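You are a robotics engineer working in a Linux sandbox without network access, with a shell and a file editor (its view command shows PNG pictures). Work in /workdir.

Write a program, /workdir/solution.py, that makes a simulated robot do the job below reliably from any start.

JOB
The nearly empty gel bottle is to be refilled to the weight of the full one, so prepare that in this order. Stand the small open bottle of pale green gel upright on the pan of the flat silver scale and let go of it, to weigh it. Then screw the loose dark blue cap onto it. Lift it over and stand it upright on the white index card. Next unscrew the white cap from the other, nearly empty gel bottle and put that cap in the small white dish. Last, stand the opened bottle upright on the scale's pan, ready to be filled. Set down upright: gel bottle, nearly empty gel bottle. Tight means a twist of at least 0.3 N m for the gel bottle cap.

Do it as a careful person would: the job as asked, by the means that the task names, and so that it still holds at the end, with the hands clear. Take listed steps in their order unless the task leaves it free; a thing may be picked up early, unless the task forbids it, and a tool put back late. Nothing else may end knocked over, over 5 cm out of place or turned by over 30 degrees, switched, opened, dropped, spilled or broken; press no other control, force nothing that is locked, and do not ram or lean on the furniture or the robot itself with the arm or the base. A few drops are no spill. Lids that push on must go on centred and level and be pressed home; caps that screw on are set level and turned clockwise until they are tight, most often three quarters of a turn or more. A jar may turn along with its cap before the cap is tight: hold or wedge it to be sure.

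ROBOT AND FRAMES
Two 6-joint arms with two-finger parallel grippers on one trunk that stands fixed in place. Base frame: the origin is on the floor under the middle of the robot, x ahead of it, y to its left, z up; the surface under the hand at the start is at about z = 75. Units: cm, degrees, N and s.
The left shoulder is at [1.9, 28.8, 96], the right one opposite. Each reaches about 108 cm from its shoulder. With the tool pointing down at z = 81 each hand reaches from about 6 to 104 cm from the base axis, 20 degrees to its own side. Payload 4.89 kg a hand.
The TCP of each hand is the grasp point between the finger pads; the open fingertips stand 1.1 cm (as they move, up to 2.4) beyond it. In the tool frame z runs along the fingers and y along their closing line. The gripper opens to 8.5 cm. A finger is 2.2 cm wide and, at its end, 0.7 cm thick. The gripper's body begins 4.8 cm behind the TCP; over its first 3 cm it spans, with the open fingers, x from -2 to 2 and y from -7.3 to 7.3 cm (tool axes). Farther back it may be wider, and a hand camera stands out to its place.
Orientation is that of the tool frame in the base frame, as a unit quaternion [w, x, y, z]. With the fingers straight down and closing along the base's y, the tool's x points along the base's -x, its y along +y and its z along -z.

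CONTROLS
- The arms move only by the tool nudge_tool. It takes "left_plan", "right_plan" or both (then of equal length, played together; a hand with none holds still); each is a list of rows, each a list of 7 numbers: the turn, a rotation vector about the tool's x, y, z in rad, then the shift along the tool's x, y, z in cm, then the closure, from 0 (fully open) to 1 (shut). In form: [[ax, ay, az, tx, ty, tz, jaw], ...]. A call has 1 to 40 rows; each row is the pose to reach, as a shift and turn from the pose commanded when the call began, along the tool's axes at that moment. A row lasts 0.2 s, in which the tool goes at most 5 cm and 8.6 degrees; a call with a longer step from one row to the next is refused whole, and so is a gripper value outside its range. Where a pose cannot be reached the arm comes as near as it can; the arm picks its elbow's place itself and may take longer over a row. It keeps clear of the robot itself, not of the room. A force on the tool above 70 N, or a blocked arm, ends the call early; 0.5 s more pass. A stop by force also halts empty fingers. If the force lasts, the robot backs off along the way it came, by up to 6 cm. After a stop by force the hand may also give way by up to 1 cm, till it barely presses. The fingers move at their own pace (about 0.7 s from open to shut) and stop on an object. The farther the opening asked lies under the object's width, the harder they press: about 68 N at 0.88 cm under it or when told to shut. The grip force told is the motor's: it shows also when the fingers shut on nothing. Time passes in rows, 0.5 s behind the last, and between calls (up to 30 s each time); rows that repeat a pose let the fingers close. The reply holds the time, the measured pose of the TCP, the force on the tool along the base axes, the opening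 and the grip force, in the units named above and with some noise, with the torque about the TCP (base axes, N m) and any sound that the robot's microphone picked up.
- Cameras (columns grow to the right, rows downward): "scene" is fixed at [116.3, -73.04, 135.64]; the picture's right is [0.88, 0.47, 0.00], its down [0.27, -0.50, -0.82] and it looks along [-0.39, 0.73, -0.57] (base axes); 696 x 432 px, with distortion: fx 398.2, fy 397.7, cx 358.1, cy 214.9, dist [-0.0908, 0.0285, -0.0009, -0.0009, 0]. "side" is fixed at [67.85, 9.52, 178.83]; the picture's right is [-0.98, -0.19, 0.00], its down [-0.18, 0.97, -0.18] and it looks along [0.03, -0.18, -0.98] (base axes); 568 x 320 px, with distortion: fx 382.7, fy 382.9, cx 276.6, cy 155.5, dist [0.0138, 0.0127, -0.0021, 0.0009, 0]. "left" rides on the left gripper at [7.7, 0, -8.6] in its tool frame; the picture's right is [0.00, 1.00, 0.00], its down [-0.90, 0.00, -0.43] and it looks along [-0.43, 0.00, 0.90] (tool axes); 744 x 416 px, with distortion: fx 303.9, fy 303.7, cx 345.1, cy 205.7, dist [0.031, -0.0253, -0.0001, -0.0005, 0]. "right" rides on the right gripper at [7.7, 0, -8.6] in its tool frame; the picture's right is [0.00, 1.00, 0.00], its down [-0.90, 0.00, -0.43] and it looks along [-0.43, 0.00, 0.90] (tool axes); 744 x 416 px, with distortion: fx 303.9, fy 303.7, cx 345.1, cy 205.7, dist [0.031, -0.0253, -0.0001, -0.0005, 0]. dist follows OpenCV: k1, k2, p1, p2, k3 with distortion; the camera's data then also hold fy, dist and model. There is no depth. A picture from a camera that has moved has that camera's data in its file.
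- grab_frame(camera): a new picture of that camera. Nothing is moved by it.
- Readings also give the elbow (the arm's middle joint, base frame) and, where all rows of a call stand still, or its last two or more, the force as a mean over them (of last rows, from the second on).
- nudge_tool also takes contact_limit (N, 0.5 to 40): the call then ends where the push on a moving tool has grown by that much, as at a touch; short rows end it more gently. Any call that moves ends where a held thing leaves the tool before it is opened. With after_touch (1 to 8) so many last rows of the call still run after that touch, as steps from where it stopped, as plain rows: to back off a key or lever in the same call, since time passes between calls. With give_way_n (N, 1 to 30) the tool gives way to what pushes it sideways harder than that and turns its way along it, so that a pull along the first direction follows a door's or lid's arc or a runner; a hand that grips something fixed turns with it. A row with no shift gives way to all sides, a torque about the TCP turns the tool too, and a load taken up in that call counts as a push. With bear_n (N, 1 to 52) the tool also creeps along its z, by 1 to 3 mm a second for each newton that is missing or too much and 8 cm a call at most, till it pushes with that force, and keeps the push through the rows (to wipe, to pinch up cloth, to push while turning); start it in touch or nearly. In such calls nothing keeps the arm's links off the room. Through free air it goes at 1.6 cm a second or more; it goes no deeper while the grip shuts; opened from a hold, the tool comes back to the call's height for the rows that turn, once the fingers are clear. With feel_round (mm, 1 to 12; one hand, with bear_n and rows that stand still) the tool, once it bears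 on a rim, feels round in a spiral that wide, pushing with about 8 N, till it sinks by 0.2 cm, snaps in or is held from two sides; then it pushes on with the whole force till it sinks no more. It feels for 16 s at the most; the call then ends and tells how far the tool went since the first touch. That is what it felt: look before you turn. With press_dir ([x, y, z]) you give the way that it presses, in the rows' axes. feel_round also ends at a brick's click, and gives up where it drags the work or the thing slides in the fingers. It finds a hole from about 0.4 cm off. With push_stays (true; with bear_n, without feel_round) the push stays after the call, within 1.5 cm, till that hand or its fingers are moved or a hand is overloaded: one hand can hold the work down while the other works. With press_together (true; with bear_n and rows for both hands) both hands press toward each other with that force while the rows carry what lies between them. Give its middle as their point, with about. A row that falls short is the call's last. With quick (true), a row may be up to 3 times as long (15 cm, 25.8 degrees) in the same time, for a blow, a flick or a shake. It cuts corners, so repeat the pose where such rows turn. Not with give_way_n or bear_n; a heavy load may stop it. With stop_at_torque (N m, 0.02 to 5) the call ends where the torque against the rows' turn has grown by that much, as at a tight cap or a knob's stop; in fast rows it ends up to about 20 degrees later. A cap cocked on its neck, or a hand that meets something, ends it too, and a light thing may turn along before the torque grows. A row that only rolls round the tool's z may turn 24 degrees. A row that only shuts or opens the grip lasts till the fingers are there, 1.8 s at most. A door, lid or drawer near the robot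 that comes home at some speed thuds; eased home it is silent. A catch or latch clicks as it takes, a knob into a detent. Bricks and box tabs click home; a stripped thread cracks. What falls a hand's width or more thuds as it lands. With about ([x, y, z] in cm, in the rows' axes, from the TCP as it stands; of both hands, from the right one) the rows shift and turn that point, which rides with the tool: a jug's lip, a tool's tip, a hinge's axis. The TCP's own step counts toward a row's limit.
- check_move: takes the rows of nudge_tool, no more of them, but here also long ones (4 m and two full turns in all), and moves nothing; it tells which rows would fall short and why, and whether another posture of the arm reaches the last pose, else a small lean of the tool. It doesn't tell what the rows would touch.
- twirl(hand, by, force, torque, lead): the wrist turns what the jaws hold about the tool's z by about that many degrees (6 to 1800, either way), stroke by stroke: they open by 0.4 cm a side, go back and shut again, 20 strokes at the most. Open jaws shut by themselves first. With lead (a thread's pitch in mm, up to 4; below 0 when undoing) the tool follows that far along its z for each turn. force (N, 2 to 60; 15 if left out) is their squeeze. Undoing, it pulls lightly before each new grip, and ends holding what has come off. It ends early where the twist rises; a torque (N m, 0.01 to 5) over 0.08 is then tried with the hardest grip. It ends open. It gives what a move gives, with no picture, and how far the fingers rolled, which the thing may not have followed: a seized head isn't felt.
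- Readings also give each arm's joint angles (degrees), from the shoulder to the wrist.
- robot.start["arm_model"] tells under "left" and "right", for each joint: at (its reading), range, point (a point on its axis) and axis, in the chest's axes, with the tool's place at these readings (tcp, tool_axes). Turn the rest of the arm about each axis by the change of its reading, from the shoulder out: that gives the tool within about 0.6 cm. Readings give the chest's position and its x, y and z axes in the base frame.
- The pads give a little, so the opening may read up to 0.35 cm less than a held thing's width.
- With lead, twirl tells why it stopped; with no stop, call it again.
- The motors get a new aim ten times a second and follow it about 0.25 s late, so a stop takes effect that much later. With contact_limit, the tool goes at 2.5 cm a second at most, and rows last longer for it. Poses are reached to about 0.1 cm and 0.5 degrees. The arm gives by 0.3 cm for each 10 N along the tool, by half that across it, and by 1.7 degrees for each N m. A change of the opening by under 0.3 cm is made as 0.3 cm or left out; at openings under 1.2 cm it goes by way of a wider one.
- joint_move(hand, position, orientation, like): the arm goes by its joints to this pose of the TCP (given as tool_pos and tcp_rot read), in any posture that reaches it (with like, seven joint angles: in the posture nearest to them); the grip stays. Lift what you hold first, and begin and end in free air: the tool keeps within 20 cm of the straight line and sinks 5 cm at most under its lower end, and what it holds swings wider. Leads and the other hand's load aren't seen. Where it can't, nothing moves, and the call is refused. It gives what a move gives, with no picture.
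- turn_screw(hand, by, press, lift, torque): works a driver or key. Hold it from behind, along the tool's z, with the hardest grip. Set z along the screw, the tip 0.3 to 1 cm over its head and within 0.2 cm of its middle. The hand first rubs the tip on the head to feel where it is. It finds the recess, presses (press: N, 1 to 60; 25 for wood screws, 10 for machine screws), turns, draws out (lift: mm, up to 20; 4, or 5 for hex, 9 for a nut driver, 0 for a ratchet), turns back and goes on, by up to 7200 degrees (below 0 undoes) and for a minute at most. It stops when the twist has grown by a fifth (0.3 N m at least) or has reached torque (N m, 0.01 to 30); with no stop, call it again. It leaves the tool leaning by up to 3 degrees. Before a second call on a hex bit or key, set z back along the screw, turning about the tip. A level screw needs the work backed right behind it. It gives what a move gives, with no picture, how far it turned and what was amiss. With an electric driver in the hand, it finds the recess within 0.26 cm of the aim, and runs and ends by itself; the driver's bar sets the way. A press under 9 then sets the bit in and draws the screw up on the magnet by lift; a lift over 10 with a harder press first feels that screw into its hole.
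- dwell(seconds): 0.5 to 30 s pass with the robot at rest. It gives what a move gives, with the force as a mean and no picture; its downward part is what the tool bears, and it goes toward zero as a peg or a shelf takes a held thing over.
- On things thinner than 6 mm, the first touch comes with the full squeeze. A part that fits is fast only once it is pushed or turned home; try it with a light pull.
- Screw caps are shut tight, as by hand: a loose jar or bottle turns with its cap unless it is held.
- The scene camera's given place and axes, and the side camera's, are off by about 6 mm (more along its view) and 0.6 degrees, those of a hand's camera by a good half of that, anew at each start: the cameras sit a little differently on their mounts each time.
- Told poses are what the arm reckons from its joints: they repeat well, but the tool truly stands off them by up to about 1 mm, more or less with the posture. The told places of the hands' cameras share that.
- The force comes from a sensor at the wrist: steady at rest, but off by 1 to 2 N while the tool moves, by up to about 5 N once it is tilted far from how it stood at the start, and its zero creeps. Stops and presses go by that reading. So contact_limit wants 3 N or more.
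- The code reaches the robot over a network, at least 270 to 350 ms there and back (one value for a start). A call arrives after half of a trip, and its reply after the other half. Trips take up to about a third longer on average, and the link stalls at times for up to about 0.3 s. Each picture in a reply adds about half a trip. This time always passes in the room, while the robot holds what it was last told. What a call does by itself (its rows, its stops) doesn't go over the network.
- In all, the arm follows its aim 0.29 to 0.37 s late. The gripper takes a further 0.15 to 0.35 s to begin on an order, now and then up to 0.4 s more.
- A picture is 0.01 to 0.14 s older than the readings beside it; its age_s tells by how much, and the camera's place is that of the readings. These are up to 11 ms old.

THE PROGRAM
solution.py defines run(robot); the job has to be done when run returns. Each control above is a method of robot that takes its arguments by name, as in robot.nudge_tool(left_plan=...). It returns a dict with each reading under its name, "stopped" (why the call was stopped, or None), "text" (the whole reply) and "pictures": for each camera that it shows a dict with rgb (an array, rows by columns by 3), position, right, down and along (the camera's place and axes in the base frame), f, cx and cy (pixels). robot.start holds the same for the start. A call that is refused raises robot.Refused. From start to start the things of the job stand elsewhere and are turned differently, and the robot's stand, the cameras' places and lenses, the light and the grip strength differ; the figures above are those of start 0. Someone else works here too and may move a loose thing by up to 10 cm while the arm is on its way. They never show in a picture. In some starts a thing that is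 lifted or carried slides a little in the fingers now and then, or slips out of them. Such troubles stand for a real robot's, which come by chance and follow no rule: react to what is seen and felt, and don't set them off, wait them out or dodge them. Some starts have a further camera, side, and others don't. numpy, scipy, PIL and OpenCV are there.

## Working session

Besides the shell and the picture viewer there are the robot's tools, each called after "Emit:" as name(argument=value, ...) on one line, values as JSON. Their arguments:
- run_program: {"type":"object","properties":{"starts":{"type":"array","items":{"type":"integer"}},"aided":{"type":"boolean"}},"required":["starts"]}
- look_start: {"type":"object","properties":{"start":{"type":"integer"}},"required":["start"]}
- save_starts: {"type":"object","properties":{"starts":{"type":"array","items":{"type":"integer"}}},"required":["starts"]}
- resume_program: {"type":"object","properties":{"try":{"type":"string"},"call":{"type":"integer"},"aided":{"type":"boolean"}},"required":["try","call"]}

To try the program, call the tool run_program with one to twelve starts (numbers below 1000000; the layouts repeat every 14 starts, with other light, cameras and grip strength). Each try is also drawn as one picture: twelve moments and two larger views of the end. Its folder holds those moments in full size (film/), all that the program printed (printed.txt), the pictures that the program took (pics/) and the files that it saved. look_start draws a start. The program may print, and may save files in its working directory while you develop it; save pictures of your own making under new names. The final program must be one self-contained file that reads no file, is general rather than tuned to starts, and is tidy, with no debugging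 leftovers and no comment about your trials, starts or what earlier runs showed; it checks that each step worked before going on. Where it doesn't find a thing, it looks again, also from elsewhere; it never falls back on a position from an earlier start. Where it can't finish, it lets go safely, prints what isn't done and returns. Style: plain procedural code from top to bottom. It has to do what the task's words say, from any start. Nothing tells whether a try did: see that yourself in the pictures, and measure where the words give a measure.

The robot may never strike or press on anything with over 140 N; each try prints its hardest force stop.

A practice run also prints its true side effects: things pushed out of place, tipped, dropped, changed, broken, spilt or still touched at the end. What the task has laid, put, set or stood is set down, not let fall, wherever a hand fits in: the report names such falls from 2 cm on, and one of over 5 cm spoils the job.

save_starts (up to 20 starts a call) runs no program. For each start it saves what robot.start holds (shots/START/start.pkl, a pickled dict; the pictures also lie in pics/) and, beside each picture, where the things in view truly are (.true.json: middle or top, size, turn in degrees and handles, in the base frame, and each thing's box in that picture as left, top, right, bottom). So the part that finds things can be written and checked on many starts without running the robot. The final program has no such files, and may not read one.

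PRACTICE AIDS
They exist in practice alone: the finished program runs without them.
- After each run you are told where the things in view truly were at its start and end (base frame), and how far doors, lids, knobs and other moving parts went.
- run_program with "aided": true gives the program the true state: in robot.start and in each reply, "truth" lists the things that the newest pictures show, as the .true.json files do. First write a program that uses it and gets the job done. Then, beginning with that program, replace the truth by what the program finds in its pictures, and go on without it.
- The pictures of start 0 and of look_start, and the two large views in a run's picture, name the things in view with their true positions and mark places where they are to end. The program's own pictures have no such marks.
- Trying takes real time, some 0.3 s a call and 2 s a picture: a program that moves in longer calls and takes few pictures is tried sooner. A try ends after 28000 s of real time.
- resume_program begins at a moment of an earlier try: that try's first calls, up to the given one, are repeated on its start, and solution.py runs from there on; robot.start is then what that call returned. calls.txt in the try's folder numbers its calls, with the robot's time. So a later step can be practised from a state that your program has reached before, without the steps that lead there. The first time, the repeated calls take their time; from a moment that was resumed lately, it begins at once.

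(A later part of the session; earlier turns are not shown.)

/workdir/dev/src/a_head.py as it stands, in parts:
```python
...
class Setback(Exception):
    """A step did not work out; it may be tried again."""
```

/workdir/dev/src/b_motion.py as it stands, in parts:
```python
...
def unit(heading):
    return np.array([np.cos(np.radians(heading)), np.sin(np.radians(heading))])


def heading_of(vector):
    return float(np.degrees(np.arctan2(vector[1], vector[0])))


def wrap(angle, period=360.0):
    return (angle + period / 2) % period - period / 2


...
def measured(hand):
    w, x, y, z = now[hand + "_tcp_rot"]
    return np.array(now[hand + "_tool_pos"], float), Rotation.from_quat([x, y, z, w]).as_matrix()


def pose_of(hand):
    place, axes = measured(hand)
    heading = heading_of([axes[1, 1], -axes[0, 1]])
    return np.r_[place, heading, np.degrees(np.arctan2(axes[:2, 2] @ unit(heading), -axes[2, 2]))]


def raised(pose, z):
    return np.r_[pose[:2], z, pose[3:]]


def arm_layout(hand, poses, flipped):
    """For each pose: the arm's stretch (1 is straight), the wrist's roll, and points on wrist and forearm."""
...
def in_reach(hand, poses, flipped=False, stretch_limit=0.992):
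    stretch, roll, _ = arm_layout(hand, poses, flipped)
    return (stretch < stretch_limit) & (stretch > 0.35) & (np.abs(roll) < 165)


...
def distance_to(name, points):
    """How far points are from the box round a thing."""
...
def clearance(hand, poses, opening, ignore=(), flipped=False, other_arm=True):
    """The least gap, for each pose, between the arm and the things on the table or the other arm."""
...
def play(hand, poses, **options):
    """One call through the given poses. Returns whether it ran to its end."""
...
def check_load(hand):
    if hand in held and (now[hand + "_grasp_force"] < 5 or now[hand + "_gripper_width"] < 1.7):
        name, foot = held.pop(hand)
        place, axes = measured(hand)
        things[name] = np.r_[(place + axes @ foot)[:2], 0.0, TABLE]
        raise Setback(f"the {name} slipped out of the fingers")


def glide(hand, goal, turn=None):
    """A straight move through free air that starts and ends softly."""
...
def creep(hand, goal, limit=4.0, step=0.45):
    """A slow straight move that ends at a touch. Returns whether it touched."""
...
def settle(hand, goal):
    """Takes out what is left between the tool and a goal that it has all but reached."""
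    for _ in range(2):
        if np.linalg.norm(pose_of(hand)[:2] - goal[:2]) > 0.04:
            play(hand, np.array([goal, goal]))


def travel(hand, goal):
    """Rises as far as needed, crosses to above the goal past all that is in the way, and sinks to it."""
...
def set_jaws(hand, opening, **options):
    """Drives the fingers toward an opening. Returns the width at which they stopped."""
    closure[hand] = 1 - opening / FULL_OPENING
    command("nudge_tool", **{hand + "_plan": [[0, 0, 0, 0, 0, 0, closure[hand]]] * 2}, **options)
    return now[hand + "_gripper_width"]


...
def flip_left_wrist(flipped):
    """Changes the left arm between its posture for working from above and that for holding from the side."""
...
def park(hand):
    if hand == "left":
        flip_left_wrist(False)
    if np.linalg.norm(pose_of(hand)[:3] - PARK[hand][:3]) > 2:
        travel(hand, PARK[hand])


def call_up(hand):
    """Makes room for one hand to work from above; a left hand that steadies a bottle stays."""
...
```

```bash
cd /workdir/dev/src; cat > c_aided.py <<'E'
# ---------------------------------------------------------------- aided stand-in for vision
import json
TRUE = {}
NAMES = {FULL: 'hand gel bottle', EMPTY: 'nearly empty gel bottle', BLUE: 'gel bottle cap', WHITE: 'white gel bottle cap',
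         SCALE: 'parts scale', CARD: 'index card', DISH: 'small dish'}


def true_pose(name):
    t = TRUE.get(NAMES[name])
    if t is None:
        return None
    return np.array([*t['centre'][:2], t['yaw'] + (90 if name == SCALE else 0), t['foot_top_z'][0]])


def locate(name, views, near=None, radius=14.0):
    return true_pose(name)


def is_bare(points, radius):
    w = TRUE.get('large steel washer')
    return np.linalg.norm(points - w['centre'][:2], axis=-1) > radius + 3.5 if w else np.ones(len(points), bool)


def scale_front(views):
    return None

def view_of(picture, hand=None):
    return picture


E
cat > d_look.py <<'E'
# ---------------------------------------------------------------- looking

def take_view(camera):
    picture = command("grab_frame", camera=camera)["pictures"][camera]
    return view_of(picture, camera if camera in SIDE else None)


def nearer_hand(xy):
    return min(SIDE, key=lambda hand: np.linalg.norm(xy[:2] - link[hand][:2]))


def viewpoint(hand, xy, swing, height):
    """A pose in reach from which the hand's camera sees a place, swung round from the arm's own direction."""
    heading = heading_of(xy[:2] - link[hand][:2]) + swing
    for z in (height, height + 6, height + 12):
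        for back in np.arange(0.3 * (z - TABLE), 45, 2.0):
            pose = np.r_[xy[:2] - back * unit(heading), z, heading, 0]
            if in_reach(hand, pose[None])[0] and clearance(hand, pose[None], FULL_OPENING)[0] > 1.5:
                return pose
    raise Setback("no place to look from")


def open_wide(hand):
    if hand not in held and now[hand + "_gripper_width"] < FULL_OPENING - 0.3:
        set_jaws(hand, FULL_OPENING)


def look_from(hand, xy, swings, height):
    open_wide(hand)
    poses = [viewpoint(hand, xy, swing, height) for swing in swings]
    views = []
    for pose in sorted(poses, key=lambda pose: abs(wrap(pose[3] - pose_of(hand)[3]))):
        travel(hand, pose)
        views.append(take_view(hand))
    return views


def survey(names):
    """Searches the table from high up for the named things, from more places as long as one is missing."""
    views = []
    call_up("right")
    for x, y, heading in ((58, -25, 0), (58, 0, 0), (66, -8, 50), (72, -30, 70), (70, 2, -40), (72, -45, 20)):
        open_wide("right")
        travel("right", np.array([x, y, TABLE + 33, heading, 0.0]))
        views.append(take_view("right"))
        if len(views) >= 3:
            found = {name: locate(name, views) for name in names}
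            if all(place is not None for place in found.values()):
                things.update(found)
                return
    raise Setback("could not find the " + " and the ".join(name for name in names if found[name] is None))


def inspect(hand, name):
    """Measures from close by where a thing stands now."""
    height = HOVER + (10 if name in (SCALE, CARD, DISH) else 0)
    for swings in ((-40, 40), (-40, 40), (0, 75), (-40, 40), (0, -75)):
        expected = things[name]
        place = locate(name, look_from(hand, expected, swings, height), expected)
        if place is None and swings[0] == 0:
            survey([name])
            call_up(hand)
        elif place is not None:
            things[name] = place
            if np.linalg.norm(place[:2] - expected[:2]) < 4:
                return
    raise Setback(f"could not get a good look at the {name}")


def has_stayed(hand, name, tolerance):
    """A glance from where the hand is: is the thing still where it was measured?"""
    place = locate(name, [take_view(hand)], things[name])
    if place is not None and np.linalg.norm(place[:2] - things[name][:2]) > tolerance:
        log('MOVED', name, things[name], place)
        things[name] = place
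        return False
    return place is not None


E
cat > e_job.py <<'E'
# ---------------------------------------------------------------- picking and placing

def is_bottle(name):
    return name in (FULL, EMPTY)


def grip_poses(foot, tip_height, headings, lean):
    """Poses that take a thing standing at foot, with the fingers' lowest edge so high above that."""
    sin, cos = np.sin(np.radians(lean)), np.cos(np.radians(lean))
    z = foot[2] + tip_height + FINGER_TIP * cos + FINGER_HALF * sin
    return np.array([np.r_[foot[:2] - 1.4 * sin * unit(heading), z, heading, lean] for heading in headings])


def best_pose(hand, poses, costs, opening, ignore):
    """Of the poses that are in reach and clear of other things, the one with the most room and least cost."""
    hovers = poses.copy()
    hovers[:, 2] = np.maximum(poses[:, 2] + 7, HOVER - 2)
    holding = hand == "right" and now["left_grasp_force"] > 5
    gaps = clearance(hand, poses, opening, ignore, other_arm=holding)
    usable = in_reach(hand, poses) & in_reach(hand, hovers) & (gaps > 0.2)
    if not usable.any():
        return None
    costs = costs + np.abs(arm_layout(hand, poses, False)[1]) / 150 - np.minimum(gaps, 2.0)
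    return poses[np.argmin(np.where(usable, costs, np.inf))]


def tip_height_for(name):
    return 4.3 if is_bottle(name) else 0.6


def approach_opening(name):
    return 5.2 if is_bottle(name) else 4.6


def plan_pick(hand, name, lean):
    x, y, yaw, z = things[name]
    if is_bottle(name) and lean == 0:
        offsets = np.tile([0, 10, -10, 20, -20, 30, -30], 2)
        headings, costs = yaw + offsets + np.repeat([0, 180], 7), np.abs(offsets) / 20
    else:
        headings = np.arange(0, 360, 7.5)
        costs = np.abs(wrap(headings - yaw, 180)) / 20 * is_bottle(name)
    poses = grip_poses(np.r_[x, y, z], tip_height_for(name), headings, lean)
    return best_pose(hand, poses, costs, approach_opening(name), (name,))


def plan_put(hand, name, pick, foot, yaw=None, onto=None):
    """The pose in which a thing taken in the pose pick stands at foot, turned to yaw if that is given."""
    turns = np.arange(-180, 180, 7.5)
    costs = np.abs(turns) / 300
    if yaw is not None:
        turns = turns + wrap(yaw - things[name][2], 7.5)
        costs = costs + np.abs(wrap(things[name][2] + turns - yaw, 180)) / 4
    poses = grip_poses(foot, tip_height_for(name), pick[3] + turns, pick[4])
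    return best_pose(hand, poses, costs, 4.0, (name, onto))


def plan_carry(name, foot, yaw=None, onto=None, leans=(0, 15, 30, 40, 50)):
    """The hand that takes a thing to foot with the least lean, and its poses at both ends."""
    ends = np.array([things[name][:2], foot[:2]])
    hands = sorted(SIDE, key=lambda hand: np.linalg.norm(ends - link[hand][:2], axis=1).max() - 6 * (hand == "right"))
    for lean in leans:
        for hand in ["right"] if now["left_grasp_force"] > 5 else hands:
            pick = plan_pick(hand, name, lean)
            put = None if pick is None else plan_put(hand, name, pick, foot, yaw, onto)
            if put is not None:
                return hand, pick, put
    return None


def lower_onto(hand, name, pose):
    """Brings the open fingers down round a thing, unless that has been moved."""
    travel(hand, raised(pose, max(HOVER - 2, pose[2] + 7)))
    if not has_stayed(hand, name, 1.0):
        raise Setback(f"the {name} is not where it was")
    set_jaws(hand, approach_opening(name))
    if creep(hand, pose):
        raise Setback(f"the fingers met something on their way down to the {name}")


def take_hold(hand, name, foot):
    """Shuts the fingers on a thing whose foot is at the given place."""
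    width = set_jaws(hand, 1.7)
    if not (2.1 < width < (4.0 if is_bottle(name) else 2.5) and now[hand + "_grasp_force"] > 15):
        raise Setback(f"the fingers did not close on the {name}")
    place, axes = measured(hand)
    held[hand] = name, axes.T @ (foot - place)
    things.pop(name, None)


def pick_up(hand, name, pose, centred=False):
    """Takes a thing and lifts it a little. A cap that is to be centred is first pinched crosswise."""
    crosswise = pose + [[0, 0, 0, turn, 0] for turn in (90, -90)]
    first = best_pose(hand, crosswise, np.zeros(2), approach_opening(name), (name,)) if centred else None
    lower_onto(hand, name, pose if first is None else first)
    if first is not None:
        settle(hand, first)
        set_jaws(hand, 2.05)
        set_jaws(hand, approach_opening(name))
        glide(hand, raised(first, first[2] + 3))
        travel(hand, raised(pose, pose[2] + 3))
        creep(hand, pose)
    settle(hand, pose)
    take_hold(hand, name, things[name][[0, 1, 3]])
    glide(hand, raised(pose, pose[2] + 1.5))


def foot_of_load(hand):
    place, axes = measured(hand)
    return place + axes @ held[hand][1]


def set_down(hand, pose, surface, yaw):
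    """Lowers what the hand holds till it stands, lets go and rises."""
    name = held[hand][0]
    if not creep(hand, raised(pose, pose[2] - 0.8), limit=3.0, step=0.3):
        raise Setback(f"nothing took the weight of the {name}")
    foot = foot_of_load(hand)
    log('set down', name, foot, 'surface', surface)
    del held[hand]
    set_jaws(hand, now[hand + "_gripper_width"] + (2.2 if is_bottle(name) else 1.0))
    things[name] = np.r_[foot[:2], yaw, surface]
    rise(hand)


def rise(hand):
    pose = pose_of(hand)
    if pose[2] < HOVER - 2.5:
        glide(hand, raised(pose, max(HOVER - 2, min(pose[2] + 7, HOVER))))


def middle_of(name):
    """Where a thing that is put on the scale's pan, on the card or into the dish has its foot."""
    x, y, yaw, _ = things[name]
    if name == SCALE:
        return np.r_[[x, y] + PAN_SHIFT * unit(yaw), TABLE + SIZE[SCALE][2]]
    return np.r_[x, y, TABLE + (DISH_FLOOR if name == DISH else SIZE[CARD][2])]


def deliver(hand, pick, put, yaw_before, onto=None):
    """Carries the hand's load to the pose put and sets it down; follows the thing onto if that has moved."""
    name = held[hand][0]
    for _ in range(3):
        travel(hand, raised(put, put[2] + (3.5 if onto == DISH else 1.5)))
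        if onto is None or has_stayed(hand, onto, 1.5):
            break
        moved = plan_put(hand, name, pick, middle_of(onto), None, onto)
        put = put if moved is None else moved
    surface = TABLE if onto is None else middle_of(onto)[2]
    set_down(hand, put, surface, yaw_before + put[3] - pick[3])


def carry(name, foot=None, yaw=None, onto=None, leans=(0, 15, 30, 40, 50)):
    """Moves a thing to a place on the table or onto another thing. Returns False if no hand can do that."""
    looked_with = None
    while True:
        plan = plan_carry(name, middle_of(onto) if onto else foot, yaw, onto, leans)
        if plan is None:
            return False
        hand, pick, put = plan
        if looked_with is not None:
            break
        call_up(hand)
        for thing in [onto] * bool(onto) + [name]:
            inspect(hand, thing)
        looked_with = hand
    log('carry', name, onto, hand, pick, put)
    call_up(hand)
    yaw_before = things[name][2]
    pick_up(hand, name, pick)
    deliver(hand, pick, put, yaw_before, onto)
    return True


def hold_pose(xy, heading):
    return np.r_[xy[:2] + 0.8 * unit(heading), TABLE + HOLD_HEIGHT, heading, HOLD_LEAN]


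def free_spot(name, toward, for_holding=False):
    """A bare place on the table, near a thing's way to another place, that both hands reach from above.

    Returns the place, and the heading from which the left hand can hold a bottle there.
    """
    origin = things[name][:2] if name in things else pose_of("right")[:2]
    grid = np.stack(np.meshgrid(np.arange(45.0, 95), np.arange(-35.0, 36)), -1).reshape(-1, 2)
    outline = np.array([place[:2] for place in things.values()] + link["outline"])
    grid = grid[(Delaunay(outline).find_simplex(grid) >= 0) & is_bare(grid, 3.5, ) ]
    points = np.c_[grid, np.full(len(grid), TABLE)]
    room = np.min([distance_to(other, points) + (3 if other == CARD else 0) for other in things if other != name], 0)
    for hand in SIDE:
        above = np.c_[grid, np.tile([HOVER + 2, 0, 0], (len(grid), 1))]
        room[arm_layout(hand, above, False)[0] > 0.975] = 0
    way = np.linalg.norm(grid - origin, axis=1) + np.linalg.norm(grid - toward[:2], axis=1)
    best = (np.inf, None, None)
    for heading in (120, 135, 150, 165, 180, 195) if for_holding else (0,):
        costs = np.where(room > 5.5, 0.1 * way - 0.6 * np.minimum(room, 10), np.inf)
        if for_holding:
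            poses = np.array([hold_pose(xy, heading) for xy in grid])
            gaps = clearance("left", poses, 6.0, (name,), flipped=True, other_arm=False)
            costs = np.where(in_reach("left", poses, True) & (gaps > 0.8),
                             costs - np.minimum(gaps, 2.5) + abs(heading - 145) / 40, np.inf)
        if costs.min() < best[0]:
            best = costs.min(), points[np.argmin(costs)], heading
    if best[1] is None:
        raise Setback(f"there is no free place for the {name}")
    return best[1:]


def stands_on(name, onto):
    reach = {SCALE: 4.5, CARD: 2.2, DISH: 2.2}[onto]
    return np.linalg.norm(things[name][:2] - middle_of(onto)[:2]) < reach


def put_onto(name, onto):
    """Takes a thing to the scale, the card or the dish, by way of the table if one hand cannot do it well."""
    if not carry(name, onto=onto, leans=(0,) if is_bottle(name) else (0, 15, 30, 40, 50)):
        if not (carry(name, free_spot(name, things[onto])[0]) and carry(name, onto=onto)):
            raise Setback(f"the {onto} is out of reach")
    hand = min(SIDE, key=lambda hand: np.linalg.norm(pose_of(hand)[:2] - things[name][:2]))
    inspect(hand, name)
    if not (has_stayed(hand, onto, 1.5) and stands_on(name, onto)):
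        inspect(hand, onto)
        if not stands_on(name, onto):
            raise Setback(f"the {name} is not well on the {onto}")


# ---------------------------------------------------------------- working the caps

def top_pose(bottle, tip_height, turn=0):
    x, y, yaw, z = things[bottle]
    headings = yaw + turn + np.array([0, 180])
    poses = grip_poses(np.r_[x, y, z], tip_height, headings, 0)
    return poses[np.argmin(np.abs(arm_layout("right", poses, False)[1] + 45))]


def clamp(bottle):
    """Stands a bottle where there is room, centres it under the right hand, and holds it with the left."""
    spot, heading = free_spot(bottle, things[SCALE], for_holding=True)
    log('spot', spot, heading)
    if not carry(bottle, spot, heading):
        raise Setback(f"the {bottle} is out of reach")
    call_up("right")
    inspect("right", bottle)
    if np.linalg.norm(things[bottle][:2] - spot[:2]) > 1.5 or abs(wrap(things[bottle][2] - heading, 180)) > 35:
        raise Setback(f"the {bottle} does not stand as it was put")
    things[bottle][2] = heading
    width, tip_height = (2 * SIZE[WHITE][0], CAP_TIGHT + 0.5) if bottle in cap_on else (NECK_WIDTH, NECK_TOP - 1.0)
    for turn in (90, 0):
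        pose = top_pose(bottle, tip_height, turn)
        if turn:
            lower_onto("right", bottle, pose)
        else:
            travel("right", raised(pose, HOVER - 1))
            creep("right", pose)
        settle("right", pose)
        if abs(set_jaws("right", width - 0.3) - width) > 0.2:
            raise Setback(f"the fingers missed the top of the {bottle}")
        set_jaws("right", 4.6)
        glide("right", raised(pose, HOVER - 1))
    things[bottle][:2] = pose[:2]
    park("right")
    flip_left_wrist(True)
    pose = hold_pose(things[bottle], heading)
    set_jaws("left", 6.0)
    travel("left", raised(pose, HOVER - 2))
    if creep("left", pose):
        raise Setback(f"the left hand met something beside the {bottle}")
    settle("left", pose)
    if not 2.2 < set_jaws("left", 1.7) < 3.6:
        raise Setback(f"the left hand did not close on the {bottle}")
    log('holder', now['left_gripper_width'], now['left_grasp_force'], now['left_wrist_force'])


def unclamp():
    if now["left_grasp_force"] > 5:
        set_jaws("left", 6.0)
        rise("left")


def is_round_the_neck():
    """Moves the held cap to both sides: only a cap that sits over the neck is pushed back from both."""
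    pose = raised(pose_of("right"), pose_of("right")[2] + 0.2)
    across = np.r_[unit(pose[3] + 90), 0]
    pushes = []
    for shift in (0, 0.3, -0.3, 0):
        play("right", np.array([pose + np.r_[shift * across, 0, 0]] * 3))
        pushes.append(np.array(now["right_wrist_force"]) @ across)
    log('wiggle', np.round(pushes, 1))
    return pushes[2] - pushes[1] > 3.0


def seat_cap(bottle):
    """Lowers the held cap over the neck, feeling round for it if it lands on the rim."""
    x, y, yaw, z = things[bottle]
    pose = top_pose(bottle, CAP_SEATED + tip_height_for(BLUE))
    above = raised(pose, pose[2] + 2.2)
    carried_to = things.pop(bottle)
    glide("right", raised(pose_of("right"), above[2] + 1))
    things[bottle] = carried_to
    path_to(above)
    for shift in ((0, 0), (0, 0), (0.2, 0), (-0.2, 0), (0, 0.2), (0, -0.2)):
        start = above + np.r_[shift, 0, 0, 0]
        glide("right", start)
        settle("right", start)
        creep("right", raised(start, pose[2] - 0.7), limit=4.0, step=0.2)
        log('cap foot', foot_of_load("right") - [x, y, z])
        if foot_of_load("right")[2] - z > CAP_SEATED + 0.35:
            command("nudge_tool", right_plan=[[0, 0, 0, 0, 0, 0, closure["right"]]] * 5, bear_n=8, feel_round=6)
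            check_load("right")
            log('felt', foot_of_load("right") - [x, y, z], now['stopped'])
        if is_round_the_neck():
            creep("right", raised(pose_of("right"), pose[2] - 0.7), limit=4.0, step=0.1)
            return
        glide("right", raised(pose_of("right"), above[2]))
    raise Setback("the cap does not go over the neck")


def path_to(above):
    travel("right", raised(above, above[2] + 2.0))


def twirl(by, force, torque):
    """Turns the cap in the right hand. Returns how far the fingers rolled and why they stopped."""
    reply = command("twirl", hand="right", by=by, force=force, torque=torque, lead=3 * float(np.sign(by)))
    closure["right"] = 1 - now["right_gripper_width"] / FULL_OPENING
    text = reply["text"].split("fingers rolled:")[-1]
    log('twirl', by, text.replace('\n', '; '), now['right_tool_pos'], now['right_gripper_width'], {k: v for k, v in reply.items() if k in ('stopped', 'fingers rolled', 'strokes')})
    return float(text.split()[0]), text


def screw_on():
    clamp(FULL)
    inspect("right", BLUE)
    pose = plan_pick("right", BLUE, 0)
    pick_up("right", BLUE, pose, centred=True)
    seat_cap(FULL)
    del held["right"]
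    set_jaws("right", 3.3)
    turned, why = twirl(1000, 15, 0.5)
    if "twist" not in why or turned < 360:
        raise Setback("the cap did not screw down")
    cap_on[FULL] = BLUE
    rise("right")
    park("right")
    unclamp()


def screw_off():
    clamp(EMPTY)
    pose = top_pose(EMPTY, CAP_TIGHT + tip_height_for(WHITE))
    set_jaws("right", 4.0)
    travel("right", raised(pose, HOVER + 1))
    creep("right", pose)
    settle("right", pose)
    turned, why = twirl(-1000, 30, 2.5)
    if "come off" not in why:
        raise Setback("the cap did not come off")
    del cap_on[EMPTY]
    pick = pose_of("right")
    take_hold("right", WHITE, pick[:3] - [0, 0, FINGER_TIP + tip_height_for(WHITE)])
    glide("right", raised(pick, pick[2] + 4))
    put = plan_put("right", WHITE, pick, middle_of(DISH), onto=DISH)
    if put is not None:
        deliver("right", pick, put, 0.0, DISH)
    else:
        deliver("right", pick, plan_put("right", WHITE, pick, free_spot(WHITE, things[DISH])[0]), 0.0)
    park("right")
    unclamp()
    if put is None:
        put_onto(WHITE, DISH)


def run(robot):
    now.update(robot.start)
    link["robot"] = robot
    for hand in SIDE:
        link[hand] = np.add(robot.start["chest position"], robot.start["arm_model"][hand]["point"][0])
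        closure[hand] = 0.0
    cap_on[EMPTY] = WHITE
    survey([SCALE, CARD, DISH, BLUE, EMPTY, FULL])
    link["outline"] = [place[:2].copy() for place in things.values()]
    put_onto(FULL, SCALE)
    command("dwell", seconds=2.0)
    screw_on()
    put_onto(FULL, CARD)
    screw_off()
    put_onto(EMPTY, SCALE)
    for hand in SIDE:
        park(hand)
E
cat > z_debug.py <<'E'


# ---------------------------------------------------------------- development wrapper
import json, traceback
np.set_printoptions(precision=2, suppress=True, linewidth=200)
TRUE = globals().get('TRUE', {})
META = []
def log(*a):
    print('[%5.0f]' % now.get('clock', 0), *a)
_command = command
def command(control, **arguments):
    reply = _command(control, **arguments)
    for t in reply.get('truth', []):
        old = TRUE.get(t['name'])
        if old and 'centre' in t and t['name'] in ('parts scale', 'index card', 'small dish') and np.linalg.norm(np.subtract(old['centre'], t['centre'])) > 0.5:
            log('TRUTH CHANGED', t['name'], old['centre'], t['centre'])
        TRUE[t['name']] = t
    if reply.get('stopped') and 'as much as was asked' not in reply['stopped']:
        log('STOP', control, reply['stopped'])
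    for line in reply['text'].split('\n'):
        if 'sound' in line or 'heard' in line:
            log('SOUND', line)
    if control == 'grab_frame':
        cam = arguments['camera']
        META.append(dict(camera=cam, clock=now['clock'], truth={k: v for k, v in TRUE.items()}, fresh=[t['name'] for t in reply.get('truth', [])],
                         poses={h: pose_of(h).tolist() for h in SIDE}, widths={h: now[h + '_gripper_width'] for h in SIDE},
                         joints={h: now[h + '_joint angles'] for h in SIDE},
                         held={h: [v[0], v[1].tolist()] for h, v in held.items()}, cap_on=dict(cap_on),
                         things={k: v.tolist() for k, v in things.items()},
                         stack=[f.name for f in traceback.extract_stack()][-8:]))
    return reply
_locate = locate
def locate(name, views, near=None, *a, **k):
    place = _locate(name, views, near, *a, **k)
    if META:
        META[-1].setdefault('asked', []).append([name, len(views), None if near is None else list(map(float, near)), None if place is None else list(map(float, place))])
    return place
_run = run
def run(robot):
    for t in robot.start.get('truth', []):
        TRUE[t['name']] = t
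    try:
        _run(robot)
    finally:
        json.dump(META, open('meta.json', 'w'))
E
cd /workdir; cat dev/src/{a_head,b_motion,c_aided,d_look,e_job,z_debug}.py > solution.py
```

```text
(no output)
```

Emit:
run_program(starts=[2], aided=true)

```text
start 2: the program crashed; ended at 667 s after 247 calls; force stops 0; side effects: none; picture: runs/009_start2/film.png
truly, at the start (base frame, cm): hand gel bottle middle [58.0, -1.9, 79.4], turned 124.0 degrees; parts scale pan top [59.6, 25.0, 76.8], turned -90.0 degrees; index card middle [62.4, -44.1, 75.1], turned -154.0 degrees; nearly empty gel bottle middle [66.1, -17.0, 79.4], turned 100.0 degrees; white gel bottle cap middle [66.1, -17.0, 83.6], turned 100.0 degrees; small dish middle [90.2, 5.7, 76.3], turned 69.0 degrees; white press top middle [66.1, -17.0, 85.0], turned to 0.0 degrees (shut 0.0, open 20.0); parts scale tare button middle [49.2, 19.5, 76.9], slid to -0.0 (shut 0.0, open 0.2); parts scale middle [57.8, 25.0, 75.9], turned -90.0 degrees; blue press top middle [77.0, -11.0, 77.4], turned to 0.0 degrees (shut 0.0, open 20.0); gel bottle cap middle [77.0, -11.0, 76.0], turned -90.0 degrees; large steel washer middle [80.7, 19.9, 75.2], turned -90.0 degrees
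truly, at the end (base frame, cm): hand gel bottle middle [62.3, -44.1, 79.7], turned 163.0 degrees; parts scale pan top [59.6, 25.0, 76.8], turned -90.0 degrees; index card middle [62.4, -44.1, 75.1], turned -154.0 degrees; nearly empty gel bottle middle [61.9, 3.9, 79.4], turned -30.0 degrees; white gel bottle cap middle [75.0, 5.1, 76.0], turned 30.0 degrees; small dish middle [90.2, 5.7, 76.3], turned 69.0 degrees; blue press top middle [62.3, -44.1, 85.2], turned to 0.0 degrees (shut 0.0, open 20.0); gel bottle cap middle [62.3, -44.1, 83.8], turned -40.0 degrees; parts scale middle [57.8, 25.0, 75.9], turned -90.0 degrees; parts scale tare button middle [49.2, 19.5, 76.9], slid to -0.0 (shut 0.0, open 0.2); rechargeable battery middle [78.7, 47.9, 77.8], turned 95.0 degrees; rechargeable battery middle [78.7, 51.5, 77.8], turned 58.0 degrees; rechargeable battery middle [78.7, 55.1, 77.8], turned 21.0 degrees; rechargeable battery middle [82.3, 47.9, 77.8], turned -16.0 degrees
truly, parts that move: white press top turns from 0 (shut) to 20 (open) degrees: 0 at the start, 0 to 0 on the way, 0 at the end; parts scale tare button slides from 0 (shut) to 2 (open) mm: -0 at the start, -0 to -0 on the way, -0 at the end; blue press top turns from 0 (shut) to 20 (open) degrees: 0 at the start, 0 to 0 on the way, 0 at the end; motor test rig lid turns from 0 (shut) to 125 (open) degrees: -0 at the start, -0 to -0 on the way, -0 at the end; front thumb screw turns from 0 (shut) to 720 (open) degrees: 0 at the start, 0 to 0 on the way, 0 at the end; motor switch slides from 0 (shut) to 12 (open) mm: 0 at the start, 0 to 0 on the way, 0 at the end; back thumb screw turns from 0 (shut) to 720 (open) degrees: 0 at the start, 0 to 0 on the way, 0 at the end
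81.6 330.    0. ]
[  122] set down full bottle [59.05  5.97 75.01] surface 75.0
[  211] holder 2.44 83.4 [1.4, -0.5, 2.4]
[  279] cap foot [0.02 0.08 7.98]
[  286] wiggle [ 0.1 -4.3  2.6  0. ]
[  329] STOP twirl the twist at the wrist rose to the torque asked for
[  329] twirl 1000  451.0; strokes: 5; stopped: the twist at the wrist rose to the torque asked for [58.92, 5.94, 85.54] 3.44 {'stopped': 'the twist at the wrist rose to the torque asked for', 'fingers rolled': 451.0, 'strokes': 5}
[  379] carry full bottle card right [ 59.    6.   81.6 328.    0. ] [ 62.4  -44.1   81.75 343.     0.  ]
[  413] set down full bottle [ 62.42 -44.09  75.22] surface 75.15
[  427] spot [62.  4. 75.] 150
[  437] carry nearly empty bottle None right [ 66.1 -17.   81.6 100.    0. ] [ 62.    4.   81.6 -30.    0. ]
[  465] set down nearly empty bottle [61.96  3.95 75.01] surface 75.0
[  551] holder 2.44 83.8 [1.3, -1.1, 1.9]
[  619] STOP twirl it has come off its thread and is still held
[  619] twirl -1000  -570.0; strokes: 4; stopped: it has come off its thread and is still held [61.94, 3.95, 86.55] 2.29 {'stopped': 'it has come off its thread and is still held', 'fingers rolled': -570.0, 'strokes': 4}
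[  635] set down white cap [75.01  5.03 74.96] surface 75.0
Traceback (most recent call last):
  File "solution.py", line 829, in run
    _run(robot)
    ~~~~^^^^^^^
  File "solution.py", line 783, in run
    screw_off()
    ~~~~~~~~~^^
  File "solution.py", line 767, in screw_off
    put_onto(WHITE, DISH)
    ~~~~~~~~^^^^^^^^^^^^^
  File "solution.py", line 613, in put_onto
    if not carry(name, onto=onto, leans=(0,) if is_bottle(name) else (0, 15, 30, 40, 50)):
           ~~~~~^^^^^^^^^^^^^^^^^^^^^^^^^^^^^^^^^^^^^^^^^^^^^^^^^^^^^^^^^^^^^^^^^^^^^^^^^
  File "solution.py", line 562, in carry
    inspect(hand, thing)
    ~~~~~~~^^^^^^^^^^^^^
  File "solution.py", line 377, in inspect
    place = locate(name, look_from(hand, expected, swings, height), expected)
                         ~~~~~~~~~^^^^^^^^^^^^^^^^^^^^^^^^^^^^^^^^
  File "solution.py", line 351, in look_from
    travel(hand, pose)
    ~~~~~~^^^^^^^^^^^^
  File "solution.py", line 240, in travel
    raise Setback(f"no clear way for the {hand} hand")
<run_path>.Setback: no clear way for the right hand
```

```bash
cd /workdir; ls -la --time-style=full-iso runs/ runs/009_start2 | cut -c23-; ls -la --time-style=full-iso runs/009_start2/pics | grep png | cut -c30- | head -60; python3 - <<'E'
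import collections
t0=0;d=collections.defaultdict(list)
for l in open('runs/009_start2/calls.txt'):
    a=l.split();t=float(a[1]);d[a[3]].append(t-t0);t0=t
for k,v in d.items(): print(k,len(v),round(sum(v)))
E
head -12 runs/009_start2/printed.txt; df -h /workdir | tail -1; uptime
```

```text
ent 4096 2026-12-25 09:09:43.702022014 +0000 .
ent 4096 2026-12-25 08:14:48.637908452 +0000 ..
ent 4096 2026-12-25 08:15:14.937909358 +0000 002_start2
ent 4096 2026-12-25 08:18:30.677916104 +0000 003_start2
ent 4096 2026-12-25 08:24:51.849929241 +0000 004_start2
ent 4096 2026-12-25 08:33:45.845947645 +0000 005_start2
ent 4096 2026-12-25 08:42:58.933966707 +0000 006_start2
ent 4096 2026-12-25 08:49:13.137979604 +0000 007_start4
ent 4096 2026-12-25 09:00:02.086001969 +0000 008_start2
ent 4096 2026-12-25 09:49:02.570103311 +0000 009_start2



ent    4096 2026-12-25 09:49:02.570103311 +0000 .
ent    4096 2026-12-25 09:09:43.702022014 +0000 ..
ent    5504 1970-01-01 00:00:00.000000000 +0000 calls.txt
ent    4096 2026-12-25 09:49:02.450103307 +0000 film
ent 1574563 1970-01-01 00:00:00.000000000 +0000 film.png
ent  157987 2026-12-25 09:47:20.550099795 +0000 meta.json
ent    4096 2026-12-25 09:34:52.554074016 +0000 pics
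ent    2776 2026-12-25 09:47:20.558099795 +0000 printed.txt
ent   35069 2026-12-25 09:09:43.712259527 +0000 solution.py
06 1970-01-01 00:00:00.000000000 +0000 000_left.png
14 1970-01-01 00:00:00.000000000 +0000 000_right.png
70 1970-01-01 00:00:00.000000000 +0000 000_scene.png
31 1970-01-01 00:00:00.000000000 +0000 000_side.png
12 1970-01-01 00:00:00.000000000 +0000 006_right.png
09 1970-01-01 00:00:00.000000000 +0000 009_right.png
00 1970-01-01 00:00:00.000000000 +0000 011_right.png
19 1970-01-01 00:00:00.000000000 +0000 016_left.png
01 1970-01-01 00:00:00.000000000 +0000 019_left.png
80 1970-01-01 00:00:00.000000000 +0000 023_left.png
03 1970-01-01 00:00:00.000000000 +0000 025_left.png
95 1970-01-01 00:00:00.000000000 +0000 030_left.png
35 1970-01-01 00:00:00.000000000 +0000 043_left.png
90 1970-01-01 00:00:00.000000000 +0000 052_left.png
74 1970-01-01 00:00:00.000000000 +0000 055_left.png
49 1970-01-01 00:00:00.000000000 +0000 056_left.png
18 1970-01-01 00:00:00.000000000 +0000 060_left.png
55 1970-01-01 00:00:00.000000000 +0000 062_left.png
49 1970-01-01 00:00:00.000000000 +0000 066_left.png
51 1970-01-01 00:00:00.000000000 +0000 087_right.png
33 1970-01-01 00:00:00.000000000 +0000 089_right.png
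93 1970-01-01 00:00:00.000000000 +0000 093_right.png
53 1970-01-01 00:00:00.000000000 +0000 125_right.png
10 1970-01-01 00:00:00.000000000 +0000 128_right.png
98 1970-01-01 00:00:00.000000000 +0000 131_right.png
67 1970-01-01 00:00:00.000000000 +0000 177_right.png
10 1970-01-01 00:00:00.000000000 +0000 180_right.png
58 1970-01-01 00:00:00.000000000 +0000 183_right.png
59 1970-01-01 00:00:00.000000000 +0000 185_right.png
15 1970-01-01 00:00:00.000000000 +0000 189_right.png
43 1970-01-01 00:00:00.000000000 +0000 199_right.png
86 1970-01-01 00:00:00.000000000 +0000 206_right.png
94 1970-01-01 00:00:00.000000000 +0000 208_right.png
40 1970-01-01 00:00:00.000000000 +0000 209_right.png
01 1970-01-01 00:00:00.000000000 +0000 212_right.png
59 1970-01-01 00:00:00.000000000 +0000 214_right.png
03 1970-01-01 00:00:00.000000000 +0000 217_right.png
21 1970-01-01 00:00:00.000000000 +0000 230_right.png
29 1970-01-01 00:00:00.000000000 +0000 233_right.png
62 1970-01-01 00:00:00.000000000 +0000 236_right.png
nudge_tool 204 549
grab_frame 36 12
dwell 1 3
joint_move 4 15
twirl 2 88
[   41] carry full bottle scale left [ 58.   -1.9  81.6 304.    0. ] [ 59.6  25.   83.4 356.5   0. ]
[   71] set down full bottle [59.56 24.94 76.8 ] surface 76.8
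[   89] spot [59.  6. 75.] 150
[   96] carry full bottle None left [ 59.6  25.   83.4 356.    0. ] [ 59.    6.   81.6 330.    0. ]
[  122] set down full bottle [59.05  5.97 75.01] surface 75.0
[  211] holder 2.44 83.4 [1.4, -0.5, 2.4]
[  279] cap foot [0.02 0.08 7.98]
[  286] wiggle [ 0.1 -4.3  2.6  0. ]
[  329] STOP twirl the twist at the wrist rose to the torque asked for
[  329] twirl 1000  451.0; strokes: 5; stopped: the twist at the wrist rose to the torque asked for [58.92, 5.94, 85.54] 3.44 {'stopped': 'the twist at the wrist rose to the torque asked for', 'fingers rolled': 451.0, 'strokes': 5}
[  379] carry full bottle card right [ 59.    6.   81.6 328.    0. ] [ 62.4  -44.1   81.75 343.     0.  ]
[  413] set down full bottle [ 62.42 -44.09  75.22] surface 75.15
/dev/vda        252G  1.6G   80G   2% /
 09:49:37 up  1:56,  0 users,  load average: 0.00, 0.00, 0.00
```

```bash
cd /workdir/dev/src; cat > x_collect.py <<'E'
import time
def fly(hand, goal):
    start = pose_of(hand); change = goal - start; change[3] = wrap(change[3])
    n = int(np.ceil(max(np.linalg.norm(change[:3]) / 4.8, abs(change[3]) / 8.3, 1)))
    play(hand, start + change * (np.r_[np.arange(1, n + 1), n] / n)[:, None])
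def run(robot):
    now.update(robot.start)
    link["robot"] = robot
    for hand in SIDE:
        link[hand] = np.add(robot.start["chest position"], robot.start["arm_model"][hand]["point"][0])
        closure[hand] = 0.0
    cap_on[EMPTY] = WHITE
    t0 = time.time(); print('wall', time.ctime())
    fly('left', np.r_[50, 45, 108, 0, 0.]); log('wall', time.time() - t0)
    rng = np.random.default_rng(int(now['right_tool_pos'][0] * 100))
    for name in (FULL, EMPTY, BLUE):
        p = true_pose(name)
        if p is None: continue
        h = heading_of(p[:2] - link['right'][:2])
        fly('right', np.r_[p[:2] + rng.normal(0, 1, 2) - 7 * unit(h), 91, h, 0]); log('wall', time.time() - t0)
        take_view('right'); log('wall', time.time() - t0)
        h = h + wrap(p[2] - h, 180) if name != BLUE else h + 40
        fly('right', np.r_[p[:2], 88.5, h + rng.normal(0, 10), 0]); take_view('right')
    log('wall', time.time() - t0, time.ctime())
E
cd /workdir; cat dev/src/{a_head,b_motion,c_aided,d_look,x_collect,z_debug}.py > solution.py
```

```text
(no output)
```

Emit:
run_program(starts=[0,6,7,10], aided=true)

```text
start 0: the program ran to its end; ended at 18 s after 13 calls; force stops 0; side effects: none; picture: runs/010_start0/film.png
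truly, at the start (base frame, cm): hand gel bottle middle [66.6, -20.3, 79.4], turned 8.0 degrees; parts scale pan top [71.8, 16.4, 76.8], turned -90.0 degrees; index card middle [76.1, -39.5, 75.1], turned -148.0 degrees; nearly empty gel bottle middle [56.2, 1.4, 79.4], turned 70.0 degrees; white gel bottle cap middle [56.2, 1.4, 83.6], turned 70.0 degrees; small dish middle [104.4, 3.9, 76.3], turned 71.0 degrees; white press top middle [56.2, 1.4, 85.0], turned to 0.0 degrees (shut 0.0, open 20.0); blue press top middle [82.0, -11.0, 77.4], turned to 0.0 degrees (shut 0.0, open 20.0); gel bottle cap middle [82.0, -11.0, 76.0], turned -90.0 degrees; parts scale tare button middle [61.4, 10.9, 76.9], slid to -0.0 (shut 0.0, open 0.2); video adapter middle [95.2, -38.6, 75.9], turned 0.0 degrees; monitor lead plug middle [95.2, -44.1, 75.8], turned 0.0 degrees; front thumb screw middle [93.9, -46.0, 75.8], turned to 0.0 degrees (shut 0.0, open 720.0); parts scale middle [70.0, 16.4, 75.9], turned -90.0 degrees; back thumb screw middle [96.4, -46.0, 75.8], turned to 0.0 degrees (shut 0.0, open 720.0); power lead middle [103.2, -35.6, 75.4]
truly, at the end (base frame, cm): hand gel bottle middle [66.6, -20.3, 79.4], turned 8.0 degrees; parts scale pan top [71.8, 16.4, 76.8], turned -90.0 degrees; index card middle [76.1, -39.5, 75.1], turned -148.0 degrees; nearly empty gel bottle middle [56.2, 1.4, 79.4], turned 70.0 degrees; white gel bottle cap middle [56.2, 1.4, 83.6], turned 70.0 degrees; small dish middle [104.4, 3.9, 76.3], turned 71.0 degrees; blue press top middle [82.0, -11.0, 77.4], turned to 0.0 degrees (shut 0.0, open 20.0); gel bottle cap middle [82.0, -11.0, 76.0], turned -90.0 degrees; small usb plug middle [102.8, -13.3, 75.3], turned -58.0 degrees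; large steel washer middle [92.8, 11.3, 75.2], turned -90.0 degrees; white press top middle [56.2, 1.4, 85.0], turned to 0.0 degrees (shut 0.0, open 20.0); audio lead middle [104.6, -25.3, 75.9]; adapter lead middle [106.7, -27.0, 76.9]; parts scale tare button middle [61.4, 10.9, 76.9], slid to -0.0 (shut 0.0, open 0.2); parts scale middle [70.0, 16.4, 75.9], turned -90.0 degrees; video adapter middle [95.2, -38.6, 75.9], turned 0.0 degrees
truly, parts that move: white press top turns from 0 (shut) to 20 (open) degrees: 0 at the start, 0 to 0 on the way, 0 at the end; blue press top turns from 0 (shut) to 20 (open) degrees: 0 at the start, 0 to 0 on the way, 0 at the end; parts scale tare button slides from 0 (shut) to 2 (open) mm: -0 at the start, -0 to -0 on the way, -0 at the end; front thumb screw turns from 0 (shut) to 720 (open) degrees: 0 at the start, 0 to 0 on the way, 0 at the end; back thumb screw turns from 0 (shut) to 720 (open) degrees: 0 at the start, 0 to 0 on the way, 0 at the end
wall Fri Dec 25 09:52:58 2026
[    2] wall 3.393951416015625
[    4] wall 5.8517515659332275
[    4] wall 8.145119428634644
[    9] wall 15.203250408172607
[    9] wall 17.206538677215576
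[   15] wall 25.09719753265381
[   15] wall 27.209155559539795
[   17] wall 32.2294397354126 Fri Dec 25 09:53:30 2026

start 6: the program ran to its end; ended at 21 s after 13 calls; force stops 0; side effects: none; picture: runs/010_start6/film.png
truly, at the start (base frame, cm): hand gel bottle middle [62.5, -13.8, 79.4], turned -177.0 degrees; parts scale pan top [76.6, 20.0, 76.8], turned -90.0 degrees; index card middle [74.3, -30.1, 75.1], turned 158.0 degrees; nearly empty gel bottle middle [57.6, -6.7, 79.4], turned -80.0 degrees; white gel bottle cap middle [57.6, -6.7, 83.6], turned -80.0 degrees; small dish middle [87.6, -3.8, 76.3], turned -142.0 degrees; white press top middle [57.6, -6.7, 85.0], turned to 0.0 degrees (shut 0.0, open 20.0); parts scale tare button middle [66.2, 14.5, 76.9], slid to -0.0 (shut 0.0, open 0.2); parts scale middle [74.8, 20.0, 75.9], turned -90.0 degrees; blue press top middle [82.0, -16.0, 77.4], turned to 0.0 degrees (shut 0.0, open 20.0); gel bottle cap middle [82.0, -16.0, 76.0], turned -90.0 degrees; video adapter middle [95.2, -43.5, 75.9], turned 0.0 degrees; front thumb screw middle [93.9, -51.0, 75.8], turned to 0.0 degrees (shut 0.0, open 720.0); monitor lead plug middle [95.2, -49.0, 75.8], turned 0.0 degrees
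truly, at the end (base frame, cm): hand gel bottle middle [62.5, -13.8, 79.4], turned -177.0 degrees; parts scale pan top [76.6, 20.0, 76.8], turned -90.0 degrees; index card middle [74.3, -30.1, 75.1], turned 158.0 degrees; nearly empty gel bottle middle [57.6, -6.7, 79.4], turned -80.0 degrees; white gel bottle cap middle [57.6, -6.7, 83.6], turned -80.0 degrees; small dish middle [87.6, -3.8, 76.3], turned -142.0 degrees; blue press top middle [82.0, -16.0, 77.4], turned to 0.0 degrees (shut 0.0, open 20.0); gel bottle cap middle [82.0, -16.0, 76.0], turned -90.0 degrees; small usb plug middle [102.8, -18.3, 75.3], turned -58.0 degrees; white press top middle [57.6, -6.7, 85.0], turned to 0.0 degrees (shut 0.0, open 20.0); audio lead middle [104.6, -30.3, 75.9]; adapter lead middle [106.7, -32.0, 76.9]; video adapter middle [95.2, -43.5, 75.9], turned 0.0 degrees; power lead middle [103.2, -40.6, 75.4]; parts scale tare button middle [66.2, 14.5, 76.9], slid to -0.0 (shut 0.0, open 0.2); usb lead middle [104.2, -41.6, 75.2]
truly, parts that move: white press top turns from 0 (shut) to 20 (open) degrees: 0 at the start, 0 to 0 on the way, 0 at the end; parts scale tare button slides from 0 (shut) to 2 (open) mm: -0 at the start, -0 to -0 on the way, -0 at the end; blue press top turns from 0 (shut) to 20 (open) degrees: 0 at the start, 0 to 0 on the way, 0 at the end; front thumb screw turns from 0 (shut) to 720 (open) degrees: 0 at the start, 0 to 0 on the way, 0 at the end
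wall Fri Dec 25 09:52:55 2026
[    3] wall 3.369985818862915
[    5] wall 6.170858860015869
[    5] wall 8.37438416481018
[    9] wall 15.141758680343628
[    9] wall 17.01066780090332
[   17] wall 26.986992120742798
[   17] wall 28.98468518257141
[   20] wall 34.57954978942871 Fri Dec 25 09:53:29 2026

start 7: the program ran to its end; ended at 19 s after 13 calls; force stops 0; side effects: none; picture: runs/010_start7/film.png
truly, at the start (base frame, cm): hand gel bottle middle [74.9, -18.0, 79.4], turned -9.0 degrees; parts scale pan top [71.6, 25.0, 76.8], turned -90.0 degrees; index card middle [65.3, -6.1, 75.1], turned -30.0 degrees; nearly empty gel bottle middle [82.1, -10.9, 79.4], turned 92.0 degrees; white gel bottle cap middle [82.1, -10.9, 83.6], turned 92.0 degrees; small dish middle [102.0, 5.0, 76.3], turned 161.0 degrees; parts scale tare button middle [61.2, 19.5, 76.9], slid to -0.0 (shut 0.0, open 0.2); parts scale middle [69.8, 25.0, 75.9], turned -90.0 degrees; white press top middle [82.1, -10.9, 85.0], turned to 0.0 degrees (shut 0.0, open 20.0)
truly, at the end (base frame, cm): hand gel bottle middle [74.9, -18.0, 79.4], turned -9.0 degrees; parts scale pan top [71.6, 25.0, 76.8], turned -90.0 degrees; index card middle [65.3, -6.1, 75.1], turned -30.0 degrees; nearly empty gel bottle middle [82.1, -10.9, 79.4], turned 92.0 degrees; white gel bottle cap middle [82.1, -10.9, 83.6], turned 92.0 degrees; small dish middle [102.0, 5.0, 76.3], turned 161.0 degrees; white press top middle [82.1, -10.9, 85.0], turned to 0.0 degrees (shut 0.0, open 20.0); blue press top middle [87.0, -11.0, 77.4], turned to 0.0 degrees (shut 0.0, open 20.0); gel bottle cap middle [87.0, -11.0, 76.0], turned -90.0 degrees; small usb plug middle [107.8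, -13.3, 75.3], turned -58.0 degrees; audio lead middle [109.6, -25.3, 75.9]; adapter lead middle [111.7, -27.0, 76.9]; video adapter middle [100.2, -38.6, 75.9], turned 0.0 degrees; large steel washer middle [92.6, 19.9, 75.2], turned -90.0 degrees; power lead middle [108.2, -35.6, 75.4]; usb lead middle [109.2, -36.6, 75.2]
truly, parts that move: parts scale tare button slides from 0 (shut) to 2 (open) mm: -0 at the start, -0 to -0 on the way, -0 at the end; white press top turns from 0 (shut) to 20 (open) degrees: 0 at the start, 0 to 0 on the way, 0 at the end; blue press top turns from 0 (shut) to 20 (open) degrees: 0 at the start, 0 to 0 on the way, 0 at the end; front thumb screw turns from 0 (shut) to 720 (open) degrees: 0 at the start, 0 to 0 on the way, 0 at the end
wall Fri Dec 25 09:52:58 2026
[    2] wall 3.0115275382995605
[    4] wall 5.464515209197998
[    4] wall 7.825998783111572
[   10] wall 15.975622415542603
[   10] wall 17.944876670837402
[   16] wall 26.631958723068237
[   16] wall 28.52520513534546
[   18] wall 33.6581654548645 Fri Dec 25 09:53:31 2026

start 10: the program ran to its end; ended at 17 s after 13 calls; force stops 0; side effects: none; picture: runs/010_start10/film.png
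truly, at the start (base frame, cm): hand gel bottle middle [63.5, 0.3, 79.4], turned 19.0 degrees; parts scale pan top [76.8, 25.9, 76.8], turned -90.0 degrees; index card middle [74.2, -27.9, 75.1], turned -156.0 degrees; nearly empty gel bottle middle [70.2, 1.5, 79.4], turned 32.0 degrees; white gel bottle cap middle [70.2, 1.5, 83.6], turned 32.0 degrees; small dish middle [91.1, -7.4, 76.3], turned -74.0 degrees; white press top middle [70.2, 1.5, 85.0], turned to 0.0 degrees (shut 0.0, open 20.0); parts scale tare button middle [66.4, 20.4, 76.9], slid to -0.0 (shut 0.0, open 0.2); parts scale middle [75.0, 25.9, 75.9], turned -90.0 degrees; blue press top middle [87.0, -16.0, 77.4], turned to 0.0 degrees (shut 0.0, open 20.0); gel bottle cap middle [87.0, -16.0, 76.0], turned -90.0 degrees
truly, at the end (base frame, cm): hand gel bottle middle [63.5, 0.3, 79.4], turned 19.0 degrees; parts scale pan top [76.8, 25.9, 76.8], turned -90.0 degrees; index card middle [74.2, -27.9, 75.1], turned -156.0 degrees; nearly empty gel bottle middle [70.2, 1.5, 79.4], turned 32.0 degrees; white gel bottle cap middle [70.2, 1.5, 83.6], turned 32.0 degrees; small dish middle [91.1, -7.4, 76.3], turned -74.0 degrees; blue press top middle [87.0, -16.0, 77.4], turned to 0.0 degrees (shut 0.0, open 20.0); gel bottle cap middle [87.0, -16.0, 76.0], turned -90.0 degrees; white press top middle [70.2, 1.5, 85.0], turned to 0.0 degrees (shut 0.0, open 20.0); small usb plug middle [107.8, -18.3, 75.3], turned -58.0 degrees; audio lead middle [109.6, -30.3, 75.9]; adapter lead middle [111.7, -32.0, 76.9]; video adapter middle [100.2, -43.6, 75.9], turned 0.0 degrees; power lead middle [108.2, -40.6, 75.4]; usb lead middle [109.2, -41.6, 75.2]; monitor lead plug middle [100.2, -49.1,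 75.8], turned 0.0 degrees
truly, parts that move: white press top turns from 0 (shut) to 20 (open) degrees: 0 at the start, 0 to 0 on the way, 0 at the end; parts scale tare button slides from 0 (shut) to 2 (open) mm: -0 at the start, -0 to -0 on the way, -0 at the end; blue press top turns from 0 (shut) to 20 (open) degrees: 0 at the start, 0 to 0 on the way, 0 at the end
wall Fri Dec 25 09:52:57 2026
[    2] wall 3.0783417224884033
[    5] wall 6.040386915206909
[    5] wall 8.737855672836304
[    9] wall 14.865863561630249
[    9] wall 16.847148180007935
[   14] wall 23.81599712371826
[   14] wall 25.705049991607666
[   16] wall 30.63444995880127 Fri Dec 25 09:53:28 2026
```

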